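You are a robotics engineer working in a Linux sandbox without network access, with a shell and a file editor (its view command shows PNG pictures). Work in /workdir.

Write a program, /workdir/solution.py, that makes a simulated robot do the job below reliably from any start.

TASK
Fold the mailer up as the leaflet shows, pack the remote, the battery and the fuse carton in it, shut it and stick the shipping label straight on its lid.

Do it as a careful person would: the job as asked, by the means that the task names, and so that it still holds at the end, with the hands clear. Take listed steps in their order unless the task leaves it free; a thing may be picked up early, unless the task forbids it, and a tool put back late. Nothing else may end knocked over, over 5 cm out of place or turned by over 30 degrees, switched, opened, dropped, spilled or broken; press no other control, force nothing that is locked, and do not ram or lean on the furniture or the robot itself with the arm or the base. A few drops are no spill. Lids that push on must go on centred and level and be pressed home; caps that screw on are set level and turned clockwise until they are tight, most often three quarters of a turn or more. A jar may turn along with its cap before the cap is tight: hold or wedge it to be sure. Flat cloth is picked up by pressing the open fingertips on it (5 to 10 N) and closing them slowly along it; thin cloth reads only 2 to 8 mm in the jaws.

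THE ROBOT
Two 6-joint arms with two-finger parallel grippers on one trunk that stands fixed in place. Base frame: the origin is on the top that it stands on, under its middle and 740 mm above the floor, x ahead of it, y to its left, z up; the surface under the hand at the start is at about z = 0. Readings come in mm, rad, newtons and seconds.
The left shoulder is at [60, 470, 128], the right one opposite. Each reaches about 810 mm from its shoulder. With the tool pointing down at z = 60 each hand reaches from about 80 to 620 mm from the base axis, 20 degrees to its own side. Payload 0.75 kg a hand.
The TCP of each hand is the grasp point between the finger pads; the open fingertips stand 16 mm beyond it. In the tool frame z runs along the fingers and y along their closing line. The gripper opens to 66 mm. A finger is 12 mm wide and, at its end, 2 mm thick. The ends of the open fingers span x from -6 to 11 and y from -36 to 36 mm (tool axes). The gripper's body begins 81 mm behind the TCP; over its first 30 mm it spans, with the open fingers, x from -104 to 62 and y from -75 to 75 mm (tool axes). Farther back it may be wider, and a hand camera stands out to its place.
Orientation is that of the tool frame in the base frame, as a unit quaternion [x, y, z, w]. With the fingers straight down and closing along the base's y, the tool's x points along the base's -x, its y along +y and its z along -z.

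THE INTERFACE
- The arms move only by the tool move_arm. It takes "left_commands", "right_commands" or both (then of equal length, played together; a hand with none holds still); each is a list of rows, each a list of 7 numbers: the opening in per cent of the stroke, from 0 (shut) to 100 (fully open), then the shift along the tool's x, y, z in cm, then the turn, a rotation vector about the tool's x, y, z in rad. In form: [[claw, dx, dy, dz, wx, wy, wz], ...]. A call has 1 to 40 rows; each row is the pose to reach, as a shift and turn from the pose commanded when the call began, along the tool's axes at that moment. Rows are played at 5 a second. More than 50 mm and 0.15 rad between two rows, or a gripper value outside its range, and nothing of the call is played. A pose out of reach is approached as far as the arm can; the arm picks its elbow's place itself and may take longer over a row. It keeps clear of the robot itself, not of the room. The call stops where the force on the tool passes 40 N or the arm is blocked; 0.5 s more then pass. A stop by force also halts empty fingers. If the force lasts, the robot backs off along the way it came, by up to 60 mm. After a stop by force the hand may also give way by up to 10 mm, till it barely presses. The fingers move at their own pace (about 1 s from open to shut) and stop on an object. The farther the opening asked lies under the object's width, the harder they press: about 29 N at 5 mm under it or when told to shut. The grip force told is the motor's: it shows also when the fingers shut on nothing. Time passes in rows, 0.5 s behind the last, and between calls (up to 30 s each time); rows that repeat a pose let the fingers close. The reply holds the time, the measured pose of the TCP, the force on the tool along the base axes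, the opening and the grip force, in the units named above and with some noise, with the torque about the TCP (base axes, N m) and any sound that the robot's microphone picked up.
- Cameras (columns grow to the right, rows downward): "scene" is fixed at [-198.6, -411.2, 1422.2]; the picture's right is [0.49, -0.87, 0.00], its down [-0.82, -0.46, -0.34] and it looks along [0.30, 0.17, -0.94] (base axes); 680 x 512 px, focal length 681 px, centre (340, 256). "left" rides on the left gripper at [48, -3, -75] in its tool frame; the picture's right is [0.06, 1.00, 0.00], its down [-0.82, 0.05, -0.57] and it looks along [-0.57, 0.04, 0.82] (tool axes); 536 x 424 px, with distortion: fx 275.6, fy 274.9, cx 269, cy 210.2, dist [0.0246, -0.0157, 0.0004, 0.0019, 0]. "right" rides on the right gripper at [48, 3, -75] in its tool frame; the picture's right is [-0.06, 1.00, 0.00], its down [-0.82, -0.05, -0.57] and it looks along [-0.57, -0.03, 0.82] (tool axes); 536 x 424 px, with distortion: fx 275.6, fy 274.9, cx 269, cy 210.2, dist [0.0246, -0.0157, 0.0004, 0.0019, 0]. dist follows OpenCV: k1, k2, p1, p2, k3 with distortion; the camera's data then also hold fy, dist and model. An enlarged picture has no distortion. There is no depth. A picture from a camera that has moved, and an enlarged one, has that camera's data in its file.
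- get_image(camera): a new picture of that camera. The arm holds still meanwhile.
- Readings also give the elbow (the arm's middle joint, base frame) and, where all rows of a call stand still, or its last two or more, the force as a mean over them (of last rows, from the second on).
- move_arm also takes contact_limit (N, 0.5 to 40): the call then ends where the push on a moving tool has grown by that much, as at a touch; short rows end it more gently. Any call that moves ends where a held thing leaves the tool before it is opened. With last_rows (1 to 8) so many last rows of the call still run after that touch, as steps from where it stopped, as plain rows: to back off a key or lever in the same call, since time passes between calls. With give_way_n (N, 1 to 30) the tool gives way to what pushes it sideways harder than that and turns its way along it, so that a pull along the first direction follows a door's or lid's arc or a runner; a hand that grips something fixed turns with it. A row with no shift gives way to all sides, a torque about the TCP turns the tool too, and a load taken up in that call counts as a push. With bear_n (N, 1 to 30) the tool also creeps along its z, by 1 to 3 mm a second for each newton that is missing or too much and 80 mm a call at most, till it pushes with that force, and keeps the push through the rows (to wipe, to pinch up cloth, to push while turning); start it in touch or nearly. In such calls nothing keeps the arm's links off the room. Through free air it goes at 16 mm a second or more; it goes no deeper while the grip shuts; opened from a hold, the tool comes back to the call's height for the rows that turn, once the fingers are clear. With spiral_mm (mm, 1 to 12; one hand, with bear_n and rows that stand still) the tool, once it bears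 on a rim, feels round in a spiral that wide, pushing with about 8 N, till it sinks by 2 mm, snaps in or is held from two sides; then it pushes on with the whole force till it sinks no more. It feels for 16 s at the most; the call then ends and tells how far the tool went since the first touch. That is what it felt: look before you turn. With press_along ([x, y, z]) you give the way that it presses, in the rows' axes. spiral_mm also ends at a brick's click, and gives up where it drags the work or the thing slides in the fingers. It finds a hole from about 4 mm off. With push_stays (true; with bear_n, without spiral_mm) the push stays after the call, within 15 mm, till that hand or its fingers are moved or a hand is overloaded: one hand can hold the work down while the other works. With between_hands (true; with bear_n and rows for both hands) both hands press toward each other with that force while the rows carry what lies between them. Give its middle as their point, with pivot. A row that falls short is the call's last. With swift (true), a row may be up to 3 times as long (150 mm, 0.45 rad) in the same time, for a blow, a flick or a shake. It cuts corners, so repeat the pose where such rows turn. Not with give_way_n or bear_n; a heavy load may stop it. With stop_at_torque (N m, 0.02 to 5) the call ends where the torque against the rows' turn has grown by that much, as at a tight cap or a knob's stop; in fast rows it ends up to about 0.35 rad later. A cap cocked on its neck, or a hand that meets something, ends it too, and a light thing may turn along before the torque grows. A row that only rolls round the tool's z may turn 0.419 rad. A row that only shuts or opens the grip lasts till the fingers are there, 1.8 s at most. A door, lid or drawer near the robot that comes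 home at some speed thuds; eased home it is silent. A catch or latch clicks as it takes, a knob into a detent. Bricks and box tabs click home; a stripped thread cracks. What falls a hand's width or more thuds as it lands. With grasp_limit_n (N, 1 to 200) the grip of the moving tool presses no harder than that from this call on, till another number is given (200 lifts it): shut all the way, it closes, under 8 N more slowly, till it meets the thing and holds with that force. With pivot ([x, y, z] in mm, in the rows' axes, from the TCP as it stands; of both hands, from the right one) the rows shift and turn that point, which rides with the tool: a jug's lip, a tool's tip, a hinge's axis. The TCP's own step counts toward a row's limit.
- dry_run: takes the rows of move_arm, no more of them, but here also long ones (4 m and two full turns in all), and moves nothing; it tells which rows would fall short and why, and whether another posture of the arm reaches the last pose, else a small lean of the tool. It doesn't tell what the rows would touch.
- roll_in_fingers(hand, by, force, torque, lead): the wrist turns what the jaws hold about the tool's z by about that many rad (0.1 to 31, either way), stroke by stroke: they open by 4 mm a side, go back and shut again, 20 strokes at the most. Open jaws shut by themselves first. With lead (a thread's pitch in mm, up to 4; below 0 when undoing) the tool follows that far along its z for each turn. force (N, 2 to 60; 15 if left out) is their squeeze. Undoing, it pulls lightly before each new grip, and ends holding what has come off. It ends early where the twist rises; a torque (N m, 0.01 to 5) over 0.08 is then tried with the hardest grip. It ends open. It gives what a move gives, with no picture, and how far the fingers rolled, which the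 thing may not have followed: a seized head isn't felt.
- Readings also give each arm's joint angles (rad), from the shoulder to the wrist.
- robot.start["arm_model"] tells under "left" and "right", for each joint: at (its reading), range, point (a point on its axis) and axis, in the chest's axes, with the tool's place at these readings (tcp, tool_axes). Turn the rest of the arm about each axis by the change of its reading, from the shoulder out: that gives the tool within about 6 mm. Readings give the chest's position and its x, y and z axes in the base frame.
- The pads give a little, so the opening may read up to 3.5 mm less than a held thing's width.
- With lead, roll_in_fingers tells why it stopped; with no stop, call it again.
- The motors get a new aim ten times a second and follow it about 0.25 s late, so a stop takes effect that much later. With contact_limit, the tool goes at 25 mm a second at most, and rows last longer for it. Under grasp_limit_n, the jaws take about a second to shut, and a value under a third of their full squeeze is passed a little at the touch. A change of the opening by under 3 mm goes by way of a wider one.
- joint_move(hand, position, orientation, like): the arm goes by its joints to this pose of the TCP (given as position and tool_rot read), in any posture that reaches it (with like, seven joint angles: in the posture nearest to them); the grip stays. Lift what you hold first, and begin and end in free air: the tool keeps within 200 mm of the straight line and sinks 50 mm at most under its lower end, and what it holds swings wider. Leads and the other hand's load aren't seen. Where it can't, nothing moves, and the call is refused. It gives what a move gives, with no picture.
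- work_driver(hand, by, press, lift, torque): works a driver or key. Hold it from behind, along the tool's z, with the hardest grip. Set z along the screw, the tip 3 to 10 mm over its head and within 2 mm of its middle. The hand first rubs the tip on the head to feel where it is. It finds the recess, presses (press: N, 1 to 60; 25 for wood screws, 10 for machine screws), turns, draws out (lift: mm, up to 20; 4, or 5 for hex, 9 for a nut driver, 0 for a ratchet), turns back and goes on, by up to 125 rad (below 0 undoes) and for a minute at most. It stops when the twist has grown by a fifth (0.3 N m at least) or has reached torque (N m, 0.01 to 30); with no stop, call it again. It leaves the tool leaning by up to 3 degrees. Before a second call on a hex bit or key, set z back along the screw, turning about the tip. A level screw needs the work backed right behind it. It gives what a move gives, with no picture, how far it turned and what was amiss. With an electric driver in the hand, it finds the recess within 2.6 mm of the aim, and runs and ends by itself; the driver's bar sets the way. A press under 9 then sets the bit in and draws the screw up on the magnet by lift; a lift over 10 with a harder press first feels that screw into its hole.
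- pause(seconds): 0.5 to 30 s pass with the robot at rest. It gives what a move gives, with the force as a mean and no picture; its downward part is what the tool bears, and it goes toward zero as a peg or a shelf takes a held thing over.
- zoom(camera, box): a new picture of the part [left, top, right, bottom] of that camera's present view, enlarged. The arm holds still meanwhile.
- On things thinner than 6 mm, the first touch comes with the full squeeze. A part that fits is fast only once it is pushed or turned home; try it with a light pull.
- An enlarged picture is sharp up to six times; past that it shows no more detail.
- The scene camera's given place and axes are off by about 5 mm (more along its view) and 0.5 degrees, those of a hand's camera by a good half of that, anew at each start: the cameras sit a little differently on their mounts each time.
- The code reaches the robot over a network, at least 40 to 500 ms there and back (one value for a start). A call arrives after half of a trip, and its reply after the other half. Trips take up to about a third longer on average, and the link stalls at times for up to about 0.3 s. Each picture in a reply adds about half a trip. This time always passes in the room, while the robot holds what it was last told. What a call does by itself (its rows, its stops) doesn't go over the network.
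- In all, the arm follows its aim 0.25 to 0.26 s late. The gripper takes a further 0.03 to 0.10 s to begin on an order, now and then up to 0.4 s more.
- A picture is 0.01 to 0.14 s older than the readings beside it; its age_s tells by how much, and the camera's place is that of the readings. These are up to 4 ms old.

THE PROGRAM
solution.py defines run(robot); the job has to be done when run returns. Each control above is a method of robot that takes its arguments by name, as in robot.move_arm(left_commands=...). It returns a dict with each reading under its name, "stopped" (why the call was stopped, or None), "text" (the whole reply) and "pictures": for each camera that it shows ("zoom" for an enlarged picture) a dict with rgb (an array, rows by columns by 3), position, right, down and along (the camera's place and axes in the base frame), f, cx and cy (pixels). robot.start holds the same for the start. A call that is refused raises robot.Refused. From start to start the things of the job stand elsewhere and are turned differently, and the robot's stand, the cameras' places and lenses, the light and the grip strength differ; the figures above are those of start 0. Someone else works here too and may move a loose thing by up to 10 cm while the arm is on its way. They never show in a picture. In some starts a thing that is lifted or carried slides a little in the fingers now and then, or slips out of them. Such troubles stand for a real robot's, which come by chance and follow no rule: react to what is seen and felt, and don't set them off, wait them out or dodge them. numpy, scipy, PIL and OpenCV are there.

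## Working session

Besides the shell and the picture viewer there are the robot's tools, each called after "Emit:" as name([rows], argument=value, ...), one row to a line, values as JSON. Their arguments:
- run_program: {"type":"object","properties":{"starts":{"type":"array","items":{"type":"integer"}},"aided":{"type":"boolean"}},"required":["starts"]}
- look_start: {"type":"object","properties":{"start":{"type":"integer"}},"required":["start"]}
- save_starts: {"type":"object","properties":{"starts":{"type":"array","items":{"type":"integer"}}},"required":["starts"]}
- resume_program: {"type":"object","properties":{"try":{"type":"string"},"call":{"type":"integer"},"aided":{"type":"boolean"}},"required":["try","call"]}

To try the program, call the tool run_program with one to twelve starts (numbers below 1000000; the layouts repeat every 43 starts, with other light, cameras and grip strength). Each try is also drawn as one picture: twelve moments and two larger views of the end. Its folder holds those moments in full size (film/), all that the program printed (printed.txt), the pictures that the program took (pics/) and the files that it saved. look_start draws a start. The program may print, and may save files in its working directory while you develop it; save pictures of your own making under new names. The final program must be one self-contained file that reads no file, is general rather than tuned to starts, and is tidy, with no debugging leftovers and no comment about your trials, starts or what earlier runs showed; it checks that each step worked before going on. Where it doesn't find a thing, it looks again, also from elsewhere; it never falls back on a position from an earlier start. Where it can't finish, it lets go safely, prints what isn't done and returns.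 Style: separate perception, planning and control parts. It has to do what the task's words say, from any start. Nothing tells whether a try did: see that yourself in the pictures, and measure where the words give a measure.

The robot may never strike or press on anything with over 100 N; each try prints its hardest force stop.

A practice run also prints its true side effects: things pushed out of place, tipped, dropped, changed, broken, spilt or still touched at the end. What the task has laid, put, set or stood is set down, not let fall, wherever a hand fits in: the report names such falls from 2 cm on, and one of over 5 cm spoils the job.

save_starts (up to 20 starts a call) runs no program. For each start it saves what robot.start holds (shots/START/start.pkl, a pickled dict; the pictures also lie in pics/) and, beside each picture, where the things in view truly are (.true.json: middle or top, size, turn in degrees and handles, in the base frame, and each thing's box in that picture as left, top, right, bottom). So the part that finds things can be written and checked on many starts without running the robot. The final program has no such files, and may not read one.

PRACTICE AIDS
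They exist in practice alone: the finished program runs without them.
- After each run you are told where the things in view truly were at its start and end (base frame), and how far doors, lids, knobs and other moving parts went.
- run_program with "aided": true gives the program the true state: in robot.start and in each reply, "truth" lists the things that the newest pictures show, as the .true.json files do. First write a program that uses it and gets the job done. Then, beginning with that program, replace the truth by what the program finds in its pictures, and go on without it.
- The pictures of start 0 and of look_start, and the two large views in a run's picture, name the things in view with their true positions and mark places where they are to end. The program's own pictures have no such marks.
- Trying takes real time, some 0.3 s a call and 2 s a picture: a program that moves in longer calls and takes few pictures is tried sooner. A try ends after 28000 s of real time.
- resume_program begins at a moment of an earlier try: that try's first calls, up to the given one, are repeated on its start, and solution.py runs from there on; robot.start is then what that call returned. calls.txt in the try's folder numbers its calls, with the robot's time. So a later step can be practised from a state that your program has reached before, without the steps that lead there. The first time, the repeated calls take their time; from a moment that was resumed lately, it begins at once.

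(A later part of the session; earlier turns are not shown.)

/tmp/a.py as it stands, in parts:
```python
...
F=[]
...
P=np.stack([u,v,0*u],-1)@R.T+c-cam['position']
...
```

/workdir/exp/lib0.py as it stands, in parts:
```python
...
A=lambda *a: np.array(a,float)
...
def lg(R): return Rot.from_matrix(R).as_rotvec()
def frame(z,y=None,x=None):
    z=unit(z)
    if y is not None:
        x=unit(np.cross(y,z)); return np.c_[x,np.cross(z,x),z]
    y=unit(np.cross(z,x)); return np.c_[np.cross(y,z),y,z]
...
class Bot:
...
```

View /tmp/a.png

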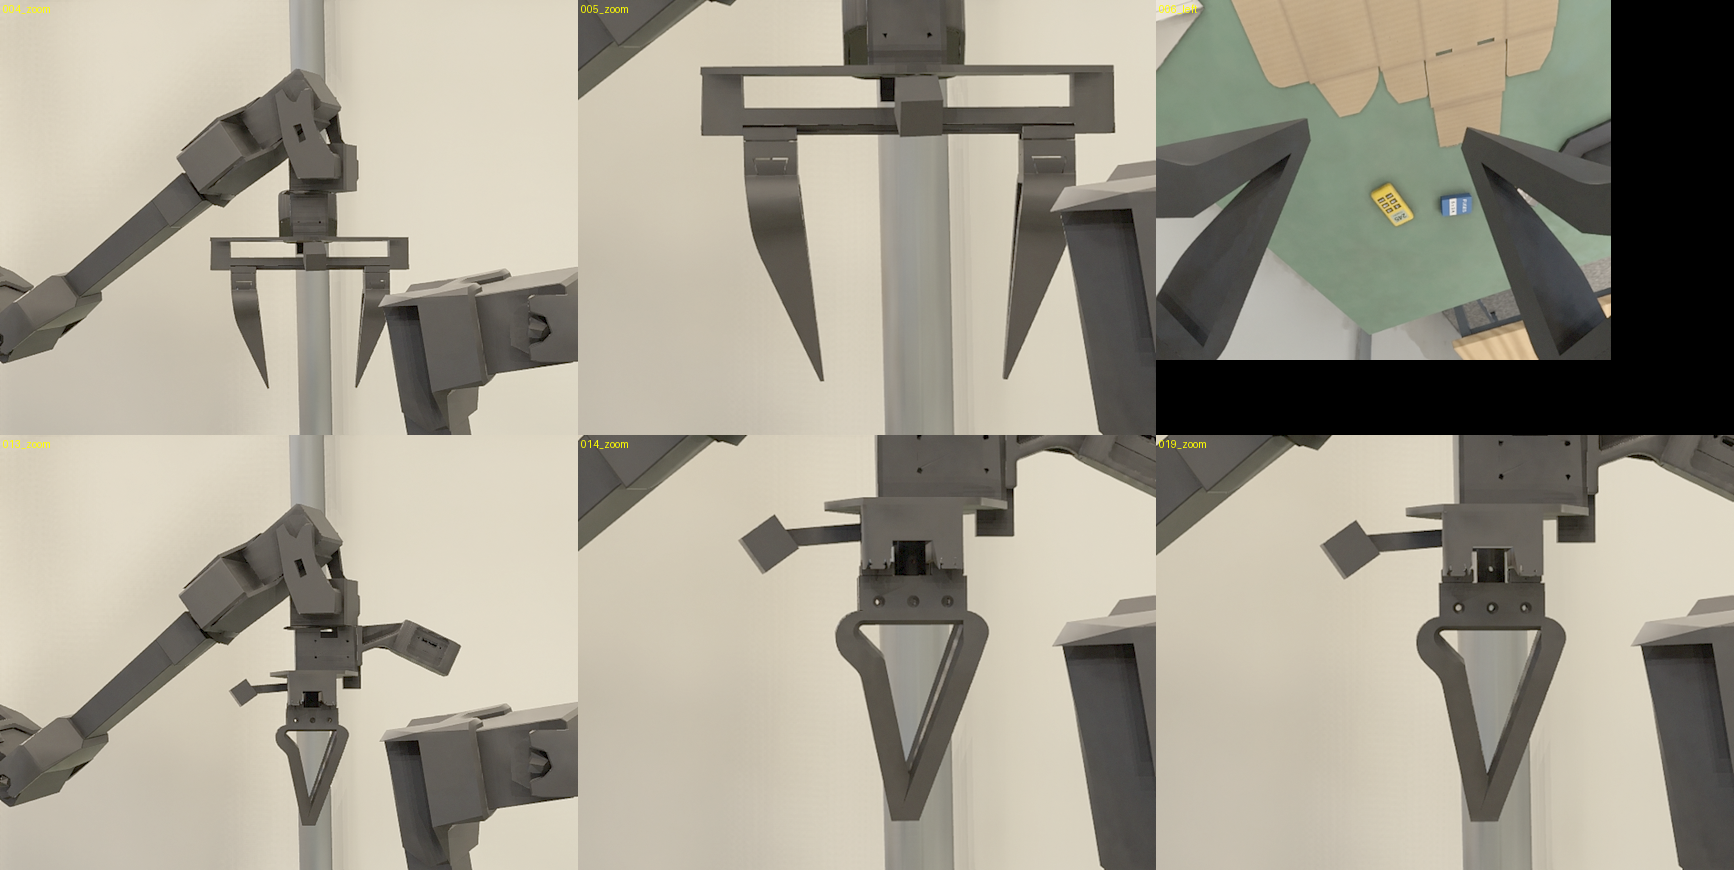

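```bash
cd /workdir
cat > exp/kin.py <<'E'
SH={'left':A(60,470,128),'right':A(60,-470,128)}
SG={'left':A(-1,1,1,-1,1,-1),'right':np.ones(6)}
UP,BEND,FORE,HAND=305.9,0.1959,300.0,199.7
def Rz(a): c,s=np.cos(a),np.sin(a); return np.array([[c,-s,0],[s,c,0],[0,0,1]])
def Ry(a): c,s=np.cos(a),np.sin(a); return np.array([[c,0,s],[0,1,0],[-s,0,c]])
def Rx(a): c,s=np.cos(a),np.sin(a); return np.array([[1,0,0],[0,c,-s],[0,s,c]])
def fk(h,q):
    W=Rz(q[0]); e=SH[h]+W@Ry(q[1]+BEND)[:,2]*UP; F=W@Ry(q[1]+q[2]); w=e+F[:,2]*FORE
    R=F@Rz(q[3])@Ry(q[4])@Rz(q[5]); return w+R[:,2]*HAND,R
def ik(h,p,R):
    w=p-R[:,2]*HAND-SH[h]; q0=np.arctan2(w[1],w[0]); r=np.hypot(w[0],w[1]); d=np.hypot(r,w[2])
    e=np.arccos(np.clip((d*d-UP*UP-FORE*FORE)/(2*UP*FORE),-1,1))
    a=np.arctan2(r,w[2])-np.arctan2(FORE*np.sin(e),UP+FORE*np.cos(e))
    M=(Rz(q0)@Ry(a+e)).T@R
    return A(q0,a-BEND,e+BEND,np.arctan2(M[1,2],M[0,2]),np.arccos(np.clip(M[2,2],-1,1)),np.arctan2(M[2,1],-M[2,0]))
def joints(r,h): return np.array(r[h+'_joint angles'])[[0,1,3,4,5,6]]*SG[h]
E
cat exp/lib0.py exp/kin.py > /tmp/a.py; cat >> /tmp/a.py <<'E'
np.set_printoptions(precision=3)
E=[]
for s in range(46):
    d=pickle.load(open(f'shots/{s}/start.pkl','rb'))
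    for h in H:
        m=d['arm_model'][h]; q=np.array(m['at'])[[0,1,3,4,5,6]]*SG[h]
        p,R=fk(h,q); P=np.array(m['point'])
        c=d['pictures'][h]; Rt=Rot.from_quat(d[h+'_tool_rot']).as_matrix()
        E.append(np.r_[p-m['tcp']-[0,0,128],lg(R@np.array(m['tool_axes']).T),p-d[h+'_position'],np.linalg.norm(P[3]-P[1]),np.linalg.norm(P[5]-P[3]),np.linalg.norm(P[5]-m['tcp'])])
        if s<8: print(s,h,Rt.T@(c['position']-d[h+'_position']),Rt.T@c['along'],Rt.T@c['right'],c['f'],c['rgb'].shape,d[h+'_position'])
    print(s,d['pictures']['scene']['f'],d['pictures']['left']['f'],d['pictures']['left']['rgb'].shape[:2],np.round(Rot.from_quat(d['left_tool_rot']).as_matrix().T@(d['pictures']['left']['position']-d['left_position'])),np.round(Rot.from_quat(d['left_tool_rot']).as_matrix().T@d['pictures']['left']['along'],2))
print(np.mean(E,0),np.std(E,0))
E
python3 /tmp/a.py
```

```text
0 left [ 47.098  -3.076 -76.252] [-0.575  0.036  0.817] [ 0.061  0.998 -0.001] 275.6 (424, 536, 3) [334.4, 116.3, 210.5]
0 right [ 46.391   4.741 -74.982] [-0.574 -0.035  0.818] [-0.06   0.998  0.   ] 275.6 (424, 536, 3) [331.7, -123.1, 254.1]
0 681.4 275.6 (424, 536) [ 47.  -3. -76.] [-0.58  0.04  0.82]
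1 left [ 46.911  -2.789 -76.252] [-0.575  0.034  0.817] [0.06  0.998 0.001] 275.6 (424, 536, 3) [309.4, 172.5, 239.4]
1 right [ 47.479   5.188 -74.866] [-0.575 -0.036  0.818] [-0.06   0.998  0.001] 275.6 (424, 536, 3) [338.6, -102.1, 210.1]
1 703.4 275.6 (424, 536) [ 47.  -3. -76.] [-0.58  0.03  0.82]
2 left [ 48.111  -2.536 -76.247] [-0.573  0.034  0.819] [ 0.059  0.998 -0.   ] 275.6 (424, 536, 3) [365.1, 204.8, 210.3]
2 right [ 48.349   1.502 -74.735] [-0.574 -0.034  0.818] [-0.06   0.998 -0.001] 275.6 (424, 536, 3) [274.6, -93.8, 210.3]
2 448.3 275.6 (424, 536) [ 48.  -3. -76.] [-0.57  0.03  0.82]
3 left [ 47.115  -2.139 -76.64 ] [-0.574  0.035  0.818] [0.062 0.998 0.001] 275.6 (424, 536, 3) [345.3, 236.3, 252.6]
3 right [ 48.54    4.448 -74.758] [-0.574 -0.034  0.819] [-0.058  0.998  0.   ] 275.6 (424, 536, 3) [341.4, -92.3, 210.0]
3 644.5 275.6 (424, 536) [ 47.  -2. -77.] [-0.57  0.03  0.82]
4 left [ 47.306  -3.587 -76.539] [-0.573  0.037  0.819] [ 0.062  0.998 -0.002] 275.6 (424, 536, 3) [290.3, 368.4, 325.8]
4 right [ 45.692   4.189 -74.992] [-0.574 -0.034  0.818] [-0.059  0.998  0.   ] 275.6 (424, 536, 3) [289.4, -1.4, 208.8]
4 400.5 275.6 (424, 536) [ 47.  -4. -77.] [-0.57  0.04  0.82]
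5 left [ 47.251  -3.072 -76.276] [-0.573  0.035  0.819] [ 0.061  0.998 -0.   ] 275.6 (424, 536, 3) [290.0, -8.3, 208.0]
5 right [ 45.842   3.491 -74.726] [-0.576 -0.033  0.817] [-0.06   0.998 -0.001] 275.6 (424, 536, 3) [292.4, -393.8, 267.8]
5 625.7 275.6 (424, 536) [ 47.  -3. -76.] [-0.57  0.04  0.82]
6 left [ 48.146  -2.933 -76.231] [-0.574  0.032  0.818] [0.059 0.998 0.002] 275.6 (424, 536, 3) [325.4, 302.9, 232.8]
6 right [ 47.345   0.988 -74.933] [-0.574 -0.036  0.818] [-0.062  0.998  0.   ] 275.6 (424, 536, 3) [289.8, -6.9, 208.8]
6 468.3 275.6 (424, 536) [ 48.  -3. -76.] [-0.57  0.03  0.82]
7 left [ 47.21   -3.19  -76.053] [-0.574  0.033  0.818] [0.059 0.998 0.001] 275.6 (424, 536, 3) [302.7, 289.5, 310.8]
7 right [ 46.342   3.891 -74.975] [-0.573 -0.034  0.819] [-0.06   0.998 -0.001] 275.6 (424, 536, 3) [290.0, 6.1, 209.1]
7 703.4 275.6 (424, 536) [ 47.  -3. -76.] [-0.57  0.03  0.82]
8 703.4 275.6 (424, 536) [ 47.  -3. -76.] [-0.57  0.03  0.82]
9 496.4 275.6 (424, 536) [ 47.  -3. -76.] [-0.58  0.03  0.82]
10 530.3 275.6 (424, 536) [ 48.  -3. -76.] [-0.58  0.03  0.82]
11 703.4 275.6 (424, 536) [ 47.  -2. -76.] [-0.57  0.03  0.82]
12 435.5 275.6 (424, 536) [ 47.  -3. -76.] [-0.57  0.03  0.82]
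13 703.4 275.6 (424, 536) [ 48.  -3. -76.] [-0.57  0.03  0.82]
14 634.7 275.6 (424, 536) [ 47.  -2. -76.] [-0.57  0.03  0.82]
15 427.3 275.6 (424, 536) [ 48.  -3. -76.] [-0.57  0.03  0.82]
16 513.6 275.6 (424, 536) [ 48.  -3. -77.] [-0.57  0.03  0.82]
17 700.8 275.6 (424, 536) [ 48.  -3. -76.] [-0.57  0.04  0.82]
18 689.6 275.6 (424, 536) [ 48.  -3. -77.] [-0.58  0.03  0.82]
19 448.7 275.6 (424, 536) [ 48.  -2. -76.] [-0.57  0.03  0.82]
20 354.8 275.6 (424, 536) [ 47.  -3. -76.] [-0.57  0.03  0.82]
21 702.7 275.6 (424, 536) [ 48.  -2. -76.] [-0.57  0.04  0.82]
22 497.8 275.6 (424, 536) [ 48.  -3. -76.] [-0.57  0.03  0.82]
23 441.7 275.6 (424, 536) [ 48.  -3. -76.] [-0.57  0.04  0.82]
24 703.4 275.6 (424, 536) [ 49.  -3. -76.] [-0.57  0.03  0.82]
25 548.8 275.6 (424, 536) [ 47.  -2. -76.] [-0.57  0.04  0.82]
26 487.9 275.6 (424, 536) [ 48.  -3. -76.] [-0.57  0.03  0.82]
27 386.9 275.6 (424, 536) [ 47.  -2. -76.] [-0.57  0.04  0.82]
28 558.7 275.6 (424, 536) [ 47.  -2. -76.] [-0.57  0.03  0.82]
29 557.2 275.6 (424, 536) [ 48.  -2. -76.] [-0.57  0.04  0.82]
30 676.8 275.6 (424, 536) [ 47.  -2. -76.] [-0.57  0.04  0.82]
31 468.8 275.6 (424, 536) [ 47.  -3. -76.] [-0.57  0.03  0.82]
32 547.4 275.6 (424, 536) [ 48.  -2. -77.] [-0.57  0.03  0.82]
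33 491.6 275.6 (424, 536) [ 47.  -2. -76.] [-0.58  0.03  0.82]
34 564.1 275.6 (424, 536) [ 47.  -3. -76.] [-0.57  0.04  0.82]
35 517.2 275.6 (424, 536) [ 48.  -3. -76.] [-0.57  0.03  0.82]
36 490.6 275.6 (424, 536) [ 48.  -3. -76.] [-0.58  0.03  0.82]
37 419.8 275.6 (424, 536) [ 47.  -3. -76.] [-0.57  0.03  0.82]
38 493.0 275.6 (424, 536) [ 48.  -2. -76.] [-0.57  0.03  0.82]
39 703.4 275.6 (424, 536) [ 47.  -3. -76.] [-0.57  0.03  0.82]
40 703.4 275.6 (424, 536) [ 48.  -3. -76.] [-0.58  0.03  0.82]
41 526.2 275.6 (424, 536) [ 48.  -3. -76.] [-0.57  0.03  0.82]
42 407.5 275.6 (424, 536) [ 48.  -2. -77.] [-0.57  0.03  0.82]
43 486.9 275.6 (424, 536) [ 47.  -2. -77.] [-0.57  0.03  0.82]
44 582.0 275.6 (424, 536) [ 48.  -3. -76.] [-0.57  0.03  0.82]
45 442.3 275.6 (424, 536) [ 47.  -3. -76.] [-0.58  0.03  0.82]
[ -0.077   0.007   0.057  -0.      0.016  -0.     -0.056  -0.06    0.062 305.889 300.004 199.743] [0.037 0.033 0.038 0.    0.003 0.001 0.117 0.126 0.119 0.028 0.041 0.044]
```

```bash
cd /workdir; cat > exp/e2.py <<'E'
def run(robot):
    b=Bot(robot); rng=np.random.default_rng(int(abs(robot.start['left_position'][0]*10)))
    M=A(*[t for t in robot.start['truth'] if t['name']=='mailer'][0]['centre'])
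    log=[]; pics=[]
    def go(**k):
        b.go(step=40,turn=.14,**k); log.append(({h:b.cmd[h] for h in H},{k:v for k,v in b.r.items() if k!='pictures'}))
    log.append(({h:b.cmd[h] for h in H},{k:v for k,v in b.r.items() if k!='pictures'}))
    D=frame([0,0,-1],y=[0,1,0])
    go(left=(A(300,260,220),D),right=(A(300,-220,220),D))
    for i in range(9):
        T={}
        for h,s in (('left',1),('right',-1)):
            p=A(rng.uniform(230,420),s*rng.uniform(130,220),rng.uniform(90,200))
            z=A(rng.uniform(-.6,.6),-s*rng.uniform(-.05,.4),-1)
            d=M+[60,0,0]-p; a=np.arctan2(d[1],d[0])+rng.uniform(-.5,.5)
            T[h]=(p,frame(z,x=-A(np.cos(a),np.sin(a),0)))
        go(**T)
        for h in H: 
            r=robot.get_image(camera=h); pics.append((h,len(log)-1,r['pictures'][h],r.get('truth')))
        for amp in (.012,.03):
            go(**{h:fk(h,ik(h,*b.cmd[h])+rng.uniform(-1,1,6)*amp) for h in H})
    pickle.dump((log,pics),open('id.pkl','wb'))
    print(time.time())
E
cat exp/lib0.py exp/kin.py exp/e2.py > solution.py
```

```text
(no output)
```

Emit:
run_program(starts=[22,34,42], aided=true)

```text
start 22: the program ran to its end; ended at 37 s after 46 calls; force stops 0; side effects: none; picture: runs/006_start22/film.png
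truly, at the start (base frame, mm): mailer middle [288.0, 51.0, 2.0], turned -89.0 degrees; remote middle [536.0, 276.0, 8.0], turned 75.0 degrees; mailer inside top [292.0, 51.0, 3.0], turned -89.0 degrees; battery middle [314.0, 396.0, 8.0], turned -126.0 degrees; fuse carton middle [160.0, 280.0, 8.0], turned -49.0 degrees; shipping label middle [275.0, -359.0, 75.0], turned -71.0 degrees; mailer right back ear middle [384.0, -69.0, 2.0], turned to 0.0 degrees (shut 90.0, open 0.0); mailer right outer wall middle [291.0, -83.0, 2.0], turned to -0.0 degrees (shut 90.0, open 0.0); mailer right wall top middle [292.0, -122.0, 2.0], turned to 0.0 degrees (shut 90.0, open 0.0); mailer back wall middle [383.0, 53.0, 2.0], turned to -0.0 degrees (shut 90.0, open 0.0); mailer right inner wall middle [293.0, -160.0, 2.0], turned to 0.0 degrees (shut 90.0, open 0.0); mailer right lid wing middle [478.0, -59.0, 2.0], turned to 0.0 degrees (shut 90.0, open 0.0); mailer right front ear middle [198.0, -72.0, 2.0], turned to -0.0 degrees (shut 90.0, open 0.0); mailer lid middle [476.0, 55.0, 2.0], turned to -0.0 degrees (shut 90.0, open 0.0); mailer front wall middle [194.0, 49.0, 2.0], turned to 0.0 degrees (shut 90.0, open 0.0); mailer left inner wall middle [284.0, 262.0, 2.0], turned to 0.0 degrees (shut 90.0, open 0.0)
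truly, at the end (base frame, mm): mailer middle [288.0, 51.0, 2.0], turned -89.0 degrees; remote middle [536.0, 276.0, 8.0], turned 75.0 degrees; mailer inside top [292.0, 51.0, 3.0], turned -89.0 degrees; battery middle [314.0, 396.0, 8.0], turned -126.0 degrees; fuse carton middle [160.0, 280.0, 8.0], turned -49.0 degrees; shipping label middle [275.0, -359.0, 75.0], turned -71.0 degrees; mailer left outer wall middle [286.0, 185.0, 2.0], turned to -0.0 degrees (shut 90.0, open 0.0); mailer left wall top middle [285.0, 224.0, 2.0], turned to 0.0 degrees (shut 90.0, open 0.0); mailer left inner wall middle [284.0, 262.0, 2.0], turned to 0.0 degrees (shut 90.0, open 0.0); mailer left back ear middle [379.0, 174.0, 2.0], turned to 0.0 degrees (shut 90.0, open 0.0); mailer left front ear middle [193.0, 170.0, 2.0], turned to -0.0 degrees (shut 90.0, open 0.0); mailer right inner wall middle [293.0, -160.0, 2.0], turned to 0.0 degrees (shut 90.0, open 0.0); mailer right wall top middle [292.0, -122.0, 2.0], turned to 0.0 degrees (shut 90.0, open 0.0); label feeder middle [315.0, -345.0, 38.0], turned -71.0 degrees; mailer right outer wall middle [291.0, -83.0, 2.0], turned to -0.0 degrees (shut 90.0, open 0.0); mailer right back ear middle [384.0, -69.0, 2.0], turned to 0.0 degrees (shut 90.0, open 0.0)
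truly, parts that move: mailer right back ear turns from 90 (shut) to 0 (open) degrees: 0 at the start, 0 to 0 on the way, 0 at the end; mailer right outer wall turns from 90 (shut) to 0 (open) degrees: -0 at the start, -0 to -0 on the way, -0 at the end; mailer right wall top turns from 90 (shut) to 0 (open) degrees: 0 at the start, 0 to 0 on the way, 0 at the end; mailer back wall turns from 90 (shut) to 0 (open) degrees: -0 at the start, -0 to -0 on the way, -0 at the end; mailer right inner wall turns from 90 (shut) to 0 (open) degrees: 0 at the start, 0 to 0 on the way, 0 at the end; mailer right lid wing turns from 90 (shut) to 0 (open) degrees: 0 at the start, 0 to 0 on the way, 0 at the end; mailer right front ear turns from 90 (shut) to 0 (open) degrees: -0 at the start, -0 to -0 on the way, -0 at the end; mailer lid turns from 90 (shut) to 0 (open) degrees: -0 at the start, -0 to -0 on the way, -0 at the end
1797955248.9364436

start 34: the program ran to its end; ended at 44 s after 46 calls; force stops 0; side effects: none; picture: runs/006_start34/film.png
truly, at the start (base frame, mm): mailer middle [291.0, 26.0, 2.0], turned -98.0 degrees; remote middle [431.0, 317.0, 8.0], turned -80.0 degrees; mailer inside top [295.0, 25.0, 3.0], turned -98.0 degrees; battery middle [92.0, 327.0, 8.0], turned 167.0 degrees; fuse carton middle [294.0, 371.0, 8.0], turned 133.0 degrees; shipping label middle [406.0, -233.0, 75.0], turned -113.0 degrees; mailer front wall middle [197.0, 38.0, 2.0], turned to 0.0 degrees (shut 90.0, open 0.0); mailer back wall middle [385.0, 13.0, 2.0], turned to -0.0 degrees (shut 90.0, open 0.0); mailer right outer wall middle [273.0, -107.0, 2.0], turned to -0.0 degrees (shut 90.0, open 0.0); mailer right front ear middle [182.0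, -82.0, 2.0], turned to -0.0 degrees (shut 90.0, open 0.0); mailer right back ear middle [367.0, -107.0, 2.0], turned to 0.0 degrees (shut 90.0, open 0.0); mailer right wall top middle [268.0, -145.0, 2.0], turned to 0.0 degrees (shut 90.0, open 0.0); mailer left outer wall middle [309.0, 159.0, 2.0], turned to -0.0 degrees (shut 90.0, open 0.0); mailer left front ear middle [215.0, 159.0, 2.0], turned to -0.0 degrees (shut 90.0, open 0.0); mailer left back ear middle [399.0, 134.0, 2.0], turned to 0.0 degrees (shut 90.0, open 0.0); mailer lid middle [477.0, 1.0, 2.0], turned to -0.0 degrees (shut 90.0, open 0.0)
truly, at the end (base frame, mm): mailer middle [291.0, 26.0, 2.0], turned -98.0 degrees; remote middle [431.0, 317.0, 8.0], turned -80.0 degrees; mailer inside top [295.0, 25.0, 3.0], turned -98.0 degrees; battery middle [92.0, 327.0, 8.0], turned 167.0 degrees; fuse carton middle [294.0, 371.0, 8.0], turned 133.0 degrees; shipping label middle [406.0, -233.0, 75.0], turned -113.0 degrees; mailer left outer wall middle [309.0, 159.0, 2.0], turned to -0.0 degrees (shut 90.0, open 0.0); mailer left wall top middle [314.0, 197.0, 2.0], turned to 0.0 degrees (shut 90.0, open 0.0); mailer left front ear middle [215.0, 159.0, 2.0], turned to -0.0 degrees (shut 90.0, open 0.0); label feeder middle [446.0, -249.0, 38.0], turned -113.0 degrees; mailer left inner wall middle [319.0, 235.0, 2.0], turned to 0.0 degrees (shut 90.0, open 0.0); mailer left back ear middle [399.0, 134.0, 2.0], turned to 0.0 degrees (shut 90.0, open 0.0); mailer right back ear middle [367.0, -107.0, 2.0], turned to 0.0 degrees (shut 90.0, open 0.0); mailer front wall middle [197.0, 38.0, 2.0], turned to 0.0 degrees (shut 90.0, open 0.0); mailer right lid wing middle [461.0, -112.0, 2.0], turned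 to 0.0 degrees (shut 90.0, open 0.0); mailer right inner wall middle [263.0, -183.0, 2.0], turned to 0.0 degrees (shut 90.0, open 0.0)
truly, parts that move: mailer front wall turns from 90 (shut) to 0 (open) degrees: 0 at the start, 0 to 0 on the way, 0 at the end; mailer back wall turns from 90 (shut) to 0 (open) degrees: -0 at the start, -0 to -0 on the way, -0 at the end; mailer right outer wall turns from 90 (shut) to 0 (open) degrees: -0 at the start, -0 to -0 on the way, -0 at the end; mailer right front ear turns from 90 (shut) to 0 (open) degrees: -0 at the start, -0 to -0 on the way, -0 at the end; mailer right back ear turns from 90 (shut) to 0 (open) degrees: 0 at the start, 0 to 0 on the way, 0 at the end; mailer right wall top turns from 90 (shut) to 0 (open) degrees: 0 at the start, 0 to 0 on the way, 0 at the end; mailer left outer wall turns from 90 (shut) to 0 (open) degrees: -0 at the start, -0 to -0 on the way, -0 at the end; mailer left front ear turns from 90 (shut) to 0 (open) degrees: -0 at the start, -0 to -0 on the way, -0 at the end
1797955266.036402

start 42: the program ran to its end; ended at 45 s after 46 calls; force stops 0; side effects: none; picture: runs/006_start42/film.png
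truly, at the start (base frame, mm): mailer middle [243.0, -22.0, 2.0], turned -78.0 degrees; remote middle [428.0, 319.0, 8.0], turned -122.0 degrees; mailer inside top [247.0, -21.0, 3.0], turned -78.0 degrees; battery middle [482.0, 191.0, 8.0], turned 88.0 degrees; fuse carton middle [234.0, 376.0, 8.0], turned 37.0 degrees; shipping label middle [257.0, -399.0, 75.0], turned -95.0 degrees; mailer right back ear middle [360.0, -121.0, 2.0], turned to 0.0 degrees (shut 90.0, open 0.0); mailer back wall middle [336.0, -2.0, 2.0], turned to -0.0 degrees (shut 90.0, open 0.0); mailer right outer wall middle [272.0, -153.0, 2.0], turned to -0.0 degrees (shut 90.0, open 0.0); mailer right lid wing middle [451.0, -93.0, 2.0], turned to 0.0 degrees (shut 90.0, open 0.0); mailer right wall top middle [280.0, -191.0, 2.0], turned to 0.0 degrees (shut 90.0, open 0.0); mailer lid middle [426.0, 18.0, 2.0], turned to -0.0 degrees (shut 90.0, open 0.0); mailer right inner wall middle [289.0, -228.0, 2.0], turned to 0.0 degrees (shut 90.0, open 0.0); mailer right front ear middle [178.0, -161.0, 2.0], turned to -0.0 degrees (shut 90.0, open 0.0); mailer front wall middle [151.0, -42.0, 2.0], turned to 0.0 degrees (shut 90.0, open 0.0); mailer left back ear middle [308.0, 116.0, 2.0], turned to 0.0 degrees (shut 90.0, open 0.0)
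truly, at the end (base frame, mm): mailer middle [243.0, -22.0, 2.0], turned -78.0 degrees; remote middle [428.0, 319.0, 8.0], turned -122.0 degrees; mailer inside top [247.0, -21.0, 3.0], turned -78.0 degrees; battery middle [482.0, 191.0, 8.0], turned 88.0 degrees; fuse carton middle [234.0, 376.0, 8.0], turned 37.0 degrees; shipping label middle [257.0, -399.0, 75.0], turned -95.0 degrees; mailer right wall top middle [280.0, -191.0, 2.0], turned to 0.0 degrees (shut 90.0, open 0.0); mailer right inner wall middle [289.0, -228.0, 2.0], turned to 0.0 degrees (shut 90.0, open 0.0); mailer right outer wall middle [272.0, -153.0, 2.0], turned to -0.0 degrees (shut 90.0, open 0.0); mailer right back ear middle [360.0, -121.0, 2.0], turned to 0.0 degrees (shut 90.0, open 0.0); mailer right front ear middle [178.0, -161.0, 2.0], turned to -0.0 degrees (shut 90.0, open 0.0); mailer left lid wing middle [402.0, 129.0, 2.0], turned to 0.0 degrees (shut 90.0, open 0.0); mailer left back ear middle [308.0, 116.0, 2.0], turned to 0.0 degrees (shut 90.0, open 0.0); label feeder middle [300.0, -403.0, 38.0], turned -95.0 degrees; mailer right lid wing middle [451.0, -93.0, 2.0], turned to 0.0 degrees (shut 90.0, open 0.0); mailer left wall top middle [206.0, 147.0, 2.0], turned to 0.0 degrees (shut 90.0, open 0.0)
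truly, parts that move: mailer right back ear turns from 90 (shut) to 0 (open) degrees: 0 at the start, 0 to 0 on the way, 0 at the end; mailer back wall turns from 90 (shut) to 0 (open) degrees: -0 at the start, -0 to -0 on the way, -0 at the end; mailer right outer wall turns from 90 (shut) to 0 (open) degrees: -0 at the start, -0 to -0 on the way, -0 at the end; mailer right lid wing turns from 90 (shut) to 0 (open) degrees: 0 at the start, 0 to 0 on the way, 0 at the end; mailer right wall top turns from 90 (shut) to 0 (open) degrees: 0 at the start, 0 to 0 on the way, 0 at the end; mailer lid turns from 90 (shut) to 0 (open) degrees: -0 at the start, -0 to -0 on the way, -0 at the end; mailer right inner wall turns from 90 (shut) to 0 (open) degrees: 0 at the start, 0 to 0 on the way, 0 at the end; mailer right front ear turns from 90 (shut) to 0 (open) degrees: -0 at the start, -0 to -0 on the way, -0 at the end
1797955268.9589942
```

```bash
cd /workdir; ls -la --time-style=full-iso runs/00[678]*/ | grep -E "solution|id.pkl|film.png"
```

```text
-rw-r--r-- 1 agent agent  1099908 1970-01-01 00:00:00.000000000 +0000 film.png
-rw-r--r-- 1 agent agent 12486704 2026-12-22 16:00:48.932210509 +0000 id.pkl
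-rw-r--r-- 1 agent agent     5410 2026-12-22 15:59:00.300381539 +0000 solution.py
-rw-r--r-- 1 agent agent  1099137 1970-01-01 00:00:00.000000000 +0000 film.png
-rw-r--r-- 1 agent agent 12487563 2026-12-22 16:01:06.032209741 +0000 id.pkl
-rw-r--r-- 1 agent agent     5410 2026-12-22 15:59:02.657546201 +0000 solution.py
-rw-r--r-- 1 agent agent  1252580 1970-01-01 00:00:00.000000000 +0000 film.png
-rw-r--r-- 1 agent agent 12489674 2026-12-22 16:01:08.956209610 +0000 id.pkl
-rw-r--r-- 1 agent agent     5410 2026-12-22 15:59:02.420454595 +0000 solution.py
```

```bash
cd /workdir; cat exp/lib0.py exp/kin.py > /tmp/a.py; cat >> /tmp/a.py <<'E'
np.set_printoptions(precision=1)
for s in (22,34,42):
    log,pics=pickle.load(open(f'runs/006_start{s}/id.pkl','rb'))
    for h in H:
        C=np.array([ik(h,*c[h]) for c,r in log]); Q=np.array([joints(r,h) for c,r in log])
        Q2=np.array([ik(h,A(*r[h+'_position']),Rot.from_quat(r[h+'_tool_rot']).as_matrix()) for c,r in log])
        E=(Q-C)[1:]*1000; dQ=np.diff(Q,axis=0)*1000; dC=np.diff(C,axis=0)*1000
        if s==22 and h=='left':
            for e,d,c,q in zip(E,dQ,dC,Q[1:]): print(' | '.join(f'{c[j]:5.0f} {d[j]:5.0f} {e[j]:5.1f}' for j in range(6)),np.round(q[[1,2,4]],1))
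        o=''
        for j in range(6):
            up=dQ[:,j]>3; dn=dQ[:,j]<-3
            o+=f' | +{E[up,j].mean():5.1f}({E[up,j].std():.1f}) -{E[dn,j].mean():5.1f}({E[dn,j].std():.1f})'
        print(s,h[0],o)
print((Q-Q2).std(0)*1000)
E
python3 /tmp/a.py
```

```text
 -199  -201  -2.2 |  -116   -97  20.1 |   313   300 -16.2 |    -1     3   3.0 |  -208  -198  13.5 |  -201  -203  -2.2 [-0.1  1.7  1.5]
 -116  -119  -4.9 |   117    87 -10.0 |   121   129  -8.5 |   -14    -6  11.2 |  -676  -680   9.6 |   980   962 -20.1 [-0.   1.9  0.9]
    2     2  -5.1 |    -9     0  -1.1 |    -2     4  -2.8 |     2    -2   7.7 |     9    -2  -1.6 |    12    24  -7.7 [-0.   1.9  0.9]
    5     7  -2.7 |    -3     0   2.0 |   -23   -12   8.5 |    14     5  -1.0 |   -26   -16   8.3 |   -20   -10   2.4 [-0.   1.9  0.8]
   28    30  -0.2 |    36    24  -9.8 |   -81   -84   5.2 |    -6    -5   0.1 |   523   513  -2.1 |   452   438 -11.9 [-0.   1.8  1.4]
   -3    -2   0.8 |   -11     0   1.4 |     6    -2  -3.2 |     9    10   0.9 |     7     9   0.1 |    10    12  -9.4 [-0.   1.8  1.4]
   22    14  -7.5 |    18     7  -9.8 |    -9     0   5.8 |     8     9   1.7 |     8     5  -2.5 |    -2     4  -3.0 [0.  1.8 1.4]
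  251   251  -7.2 |   149   142 -16.7 |   142   136  -0.2 |  -481  -477   6.2 |  -191  -193  -4.5 |   807   801  -9.0 [0.1 1.9 1.2]
  -10    -7  -3.8 |    -5     5  -6.2 |   -10    -7   3.2 |     3     0   2.9 |    -8     0   3.1 |    -1     3  -5.2 [0.2 1.9 1.2]
   -2     0  -1.8 |     2     2  -6.4 |     4     0  -1.2 |    28    21  -3.6 |   -19   -16   5.9 |   -19    -7   6.8 [0.2 1.9 1.2]
  -54   -45   7.3 |  -100   -67  26.5 |  -112  -103   7.5 |   270   271  -2.8 |   -54   -56   4.4 |   143   135  -1.5 [0.1 1.8 1.1]
  -11   -12   6.2 |     5    -1  20.0 |     0    -5   2.2 |     9    10  -1.5 |     6     2   0.0 |    -8     0   6.5 [0.1 1.8 1.1]
    1    -2   3.0 |   -10    -2  28.5 |   -17    -9  10.4 |    22    18  -5.4 |    -7    -5   1.9 |   -27   -23  11.0 [0.1 1.8 1.1]
 -107  -110   0.4 |   446   415  -2.7 |  -474  -480   4.8 |  -166  -152   8.5 |   616   609  -5.2 | -1169 -1178   2.2 [0.5 1.3 1.7]
    8     7  -0.6 |     3     5  -1.0 |   -11   -15   0.9 |     2    -3   3.5 |    -9     1   5.2 |    -4    -4   1.8 [0.5 1.3 1.7]
   -4     0   3.1 |    23    21  -3.2 |    29     8 -20.1 |    17    14   0.9 |   -25   -22   8.6 |   -17   -17   2.2 [0.5 1.3 1.7]
  -63   -68  -2.1 |  -548  -522  22.8 |   461   465 -16.0 |   240   240   1.1 |  -450  -444  14.2 |   250   239  -9.1 [0.  1.8 1.2]
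   -1     0  -1.1 |    -3    -6  20.0 |   -11     1  -3.6 |     1     2   2.1 |    10     0   4.5 |     5     5  -9.3 [-0.   1.8  1.2]
  -17   -19  -2.8 |    20     0  -0.4 |   -10     0   6.2 |     1     5   5.9 |    26    21  -0.8 |    21    18 -12.1 [-0.   1.8  1.3]
 -338  -337  -1.6 |   -84   -77   6.2 |   432   416 -10.1 |   490   493   9.2 |  -666  -651  13.7 | -1155 -1147  -4.3 [-0.1  2.2  0.6]
    3     2  -3.1 |     9     0  -3.0 |    -5     1  -3.9 |    -4    -4   9.6 |    10    -1   2.6 |    -5    -2  -0.9 [-0.1  2.2  0.6]
   21    17  -7.2 |    19    12  -9.8 |   -24    -8  12.6 |    19    21  11.8 |   -12    -9   5.6 |    17     4 -14.2 [-0.1  2.2  0.6]
  160   163  -4.1 |   217   213 -14.1 |  -305  -302  15.2 |  -511  -515   7.6 |   377   368  -3.9 |   885   890  -8.7 [0.1 1.9 1. ]
    9     8  -5.5 |    -1     5  -8.5 |   -12   -18   9.0 |     4     5   9.0 |     7    11   0.1 |     4     5  -7.8 [0.2 1.8 1. ]
  -16    -8   2.0 |   -23     0  14.8 |     7     0   1.9 |     9     4   3.9 |   -21   -18   3.4 |     0     5  -3.2 [0.2 1.8 1. ]
  207   193 -11.6 |    11    -2   1.3 |   -19   -14   7.3 |  -129  -124   9.4 |   298   290  -4.2 |   139   128 -14.2 [0.1 1.8 1.3]
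  -10     2   0.1 |    -2     0   3.8 |     8    -1  -1.5 |     0    -5   4.3 |   -10    -2   3.7 |     7    15  -6.5 [0.1 1.8 1.3]
  -18   -17   1.0 |     2     0   1.8 |    21    15  -7.5 |    27    22  -0.5 |     6    -2  -3.8 |   -16   -10  -0.5 [0.1 1.8 1.3]
22 l  | + -5.2(3.5) - -0.0(3.8) | + -8.3(4.6) - 19.1(6.9) | +-10.2(6.4) -  7.2(4.1) | +  2.0(4.9) -  6.7(3.3) | + -2.3(1.9) -  7.0(5.3) | + -9.2(4.5) -  2.1(4.3)
22 r  | + -2.5(1.7) -  0.9(4.8) | +-19.4(4.1) - 12.2(5.8) | + -6.9(7.6) - 11.1(4.8) | +  0.3(3.3) -  6.1(3.9) | +  0.1(4.6) -  6.1(5.1) | + -0.5(5.1) - -1.3(3.4)
34 l  | + -1.9(1.8) -  3.3(3.0) | + -6.6(3.2) - 23.1(6.9) | + -9.3(6.0) -  2.8(6.8) | + -0.3(4.8) -  6.7(4.4) | +  3.1(4.3) -  9.7(3.7) | + -1.2(4.1) -  3.7(5.6)
34 r  | + -8.6(5.6) - -1.1(2.7) | +-17.7(5.1) - 12.5(5.9) | + -1.9(6.2) - 12.3(7.7) | +  7.3(3.7) - 12.2(7.8) | + -2.2(5.5) -  0.1(4.7) | +-13.8(8.3) - -2.9(7.8)
42 l  | + -4.0(1.4) -  3.0(1.1) | + -7.3(5.5) - 10.9(10.2) | + -7.3(7.1) - -1.5(12.0) | +  0.0(3.5) -  8.2(2.4) | + -1.2(3.3) -  7.4(3.8) | + -5.3(4.6) -  2.6(4.0)
42 r  | + -2.1(4.2) -  2.8(2.2) | +-17.6(1.9) - 10.2(7.7) | + -3.5(5.4) -  8.6(6.3) | + -1.5(2.5) -  3.8(4.5) | + -2.6(3.7) -  5.0(5.3) | + -3.7(4.6) -  1.3(4.6)
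[0.9 0.6 1.  1.1 1.2 1.5]
```

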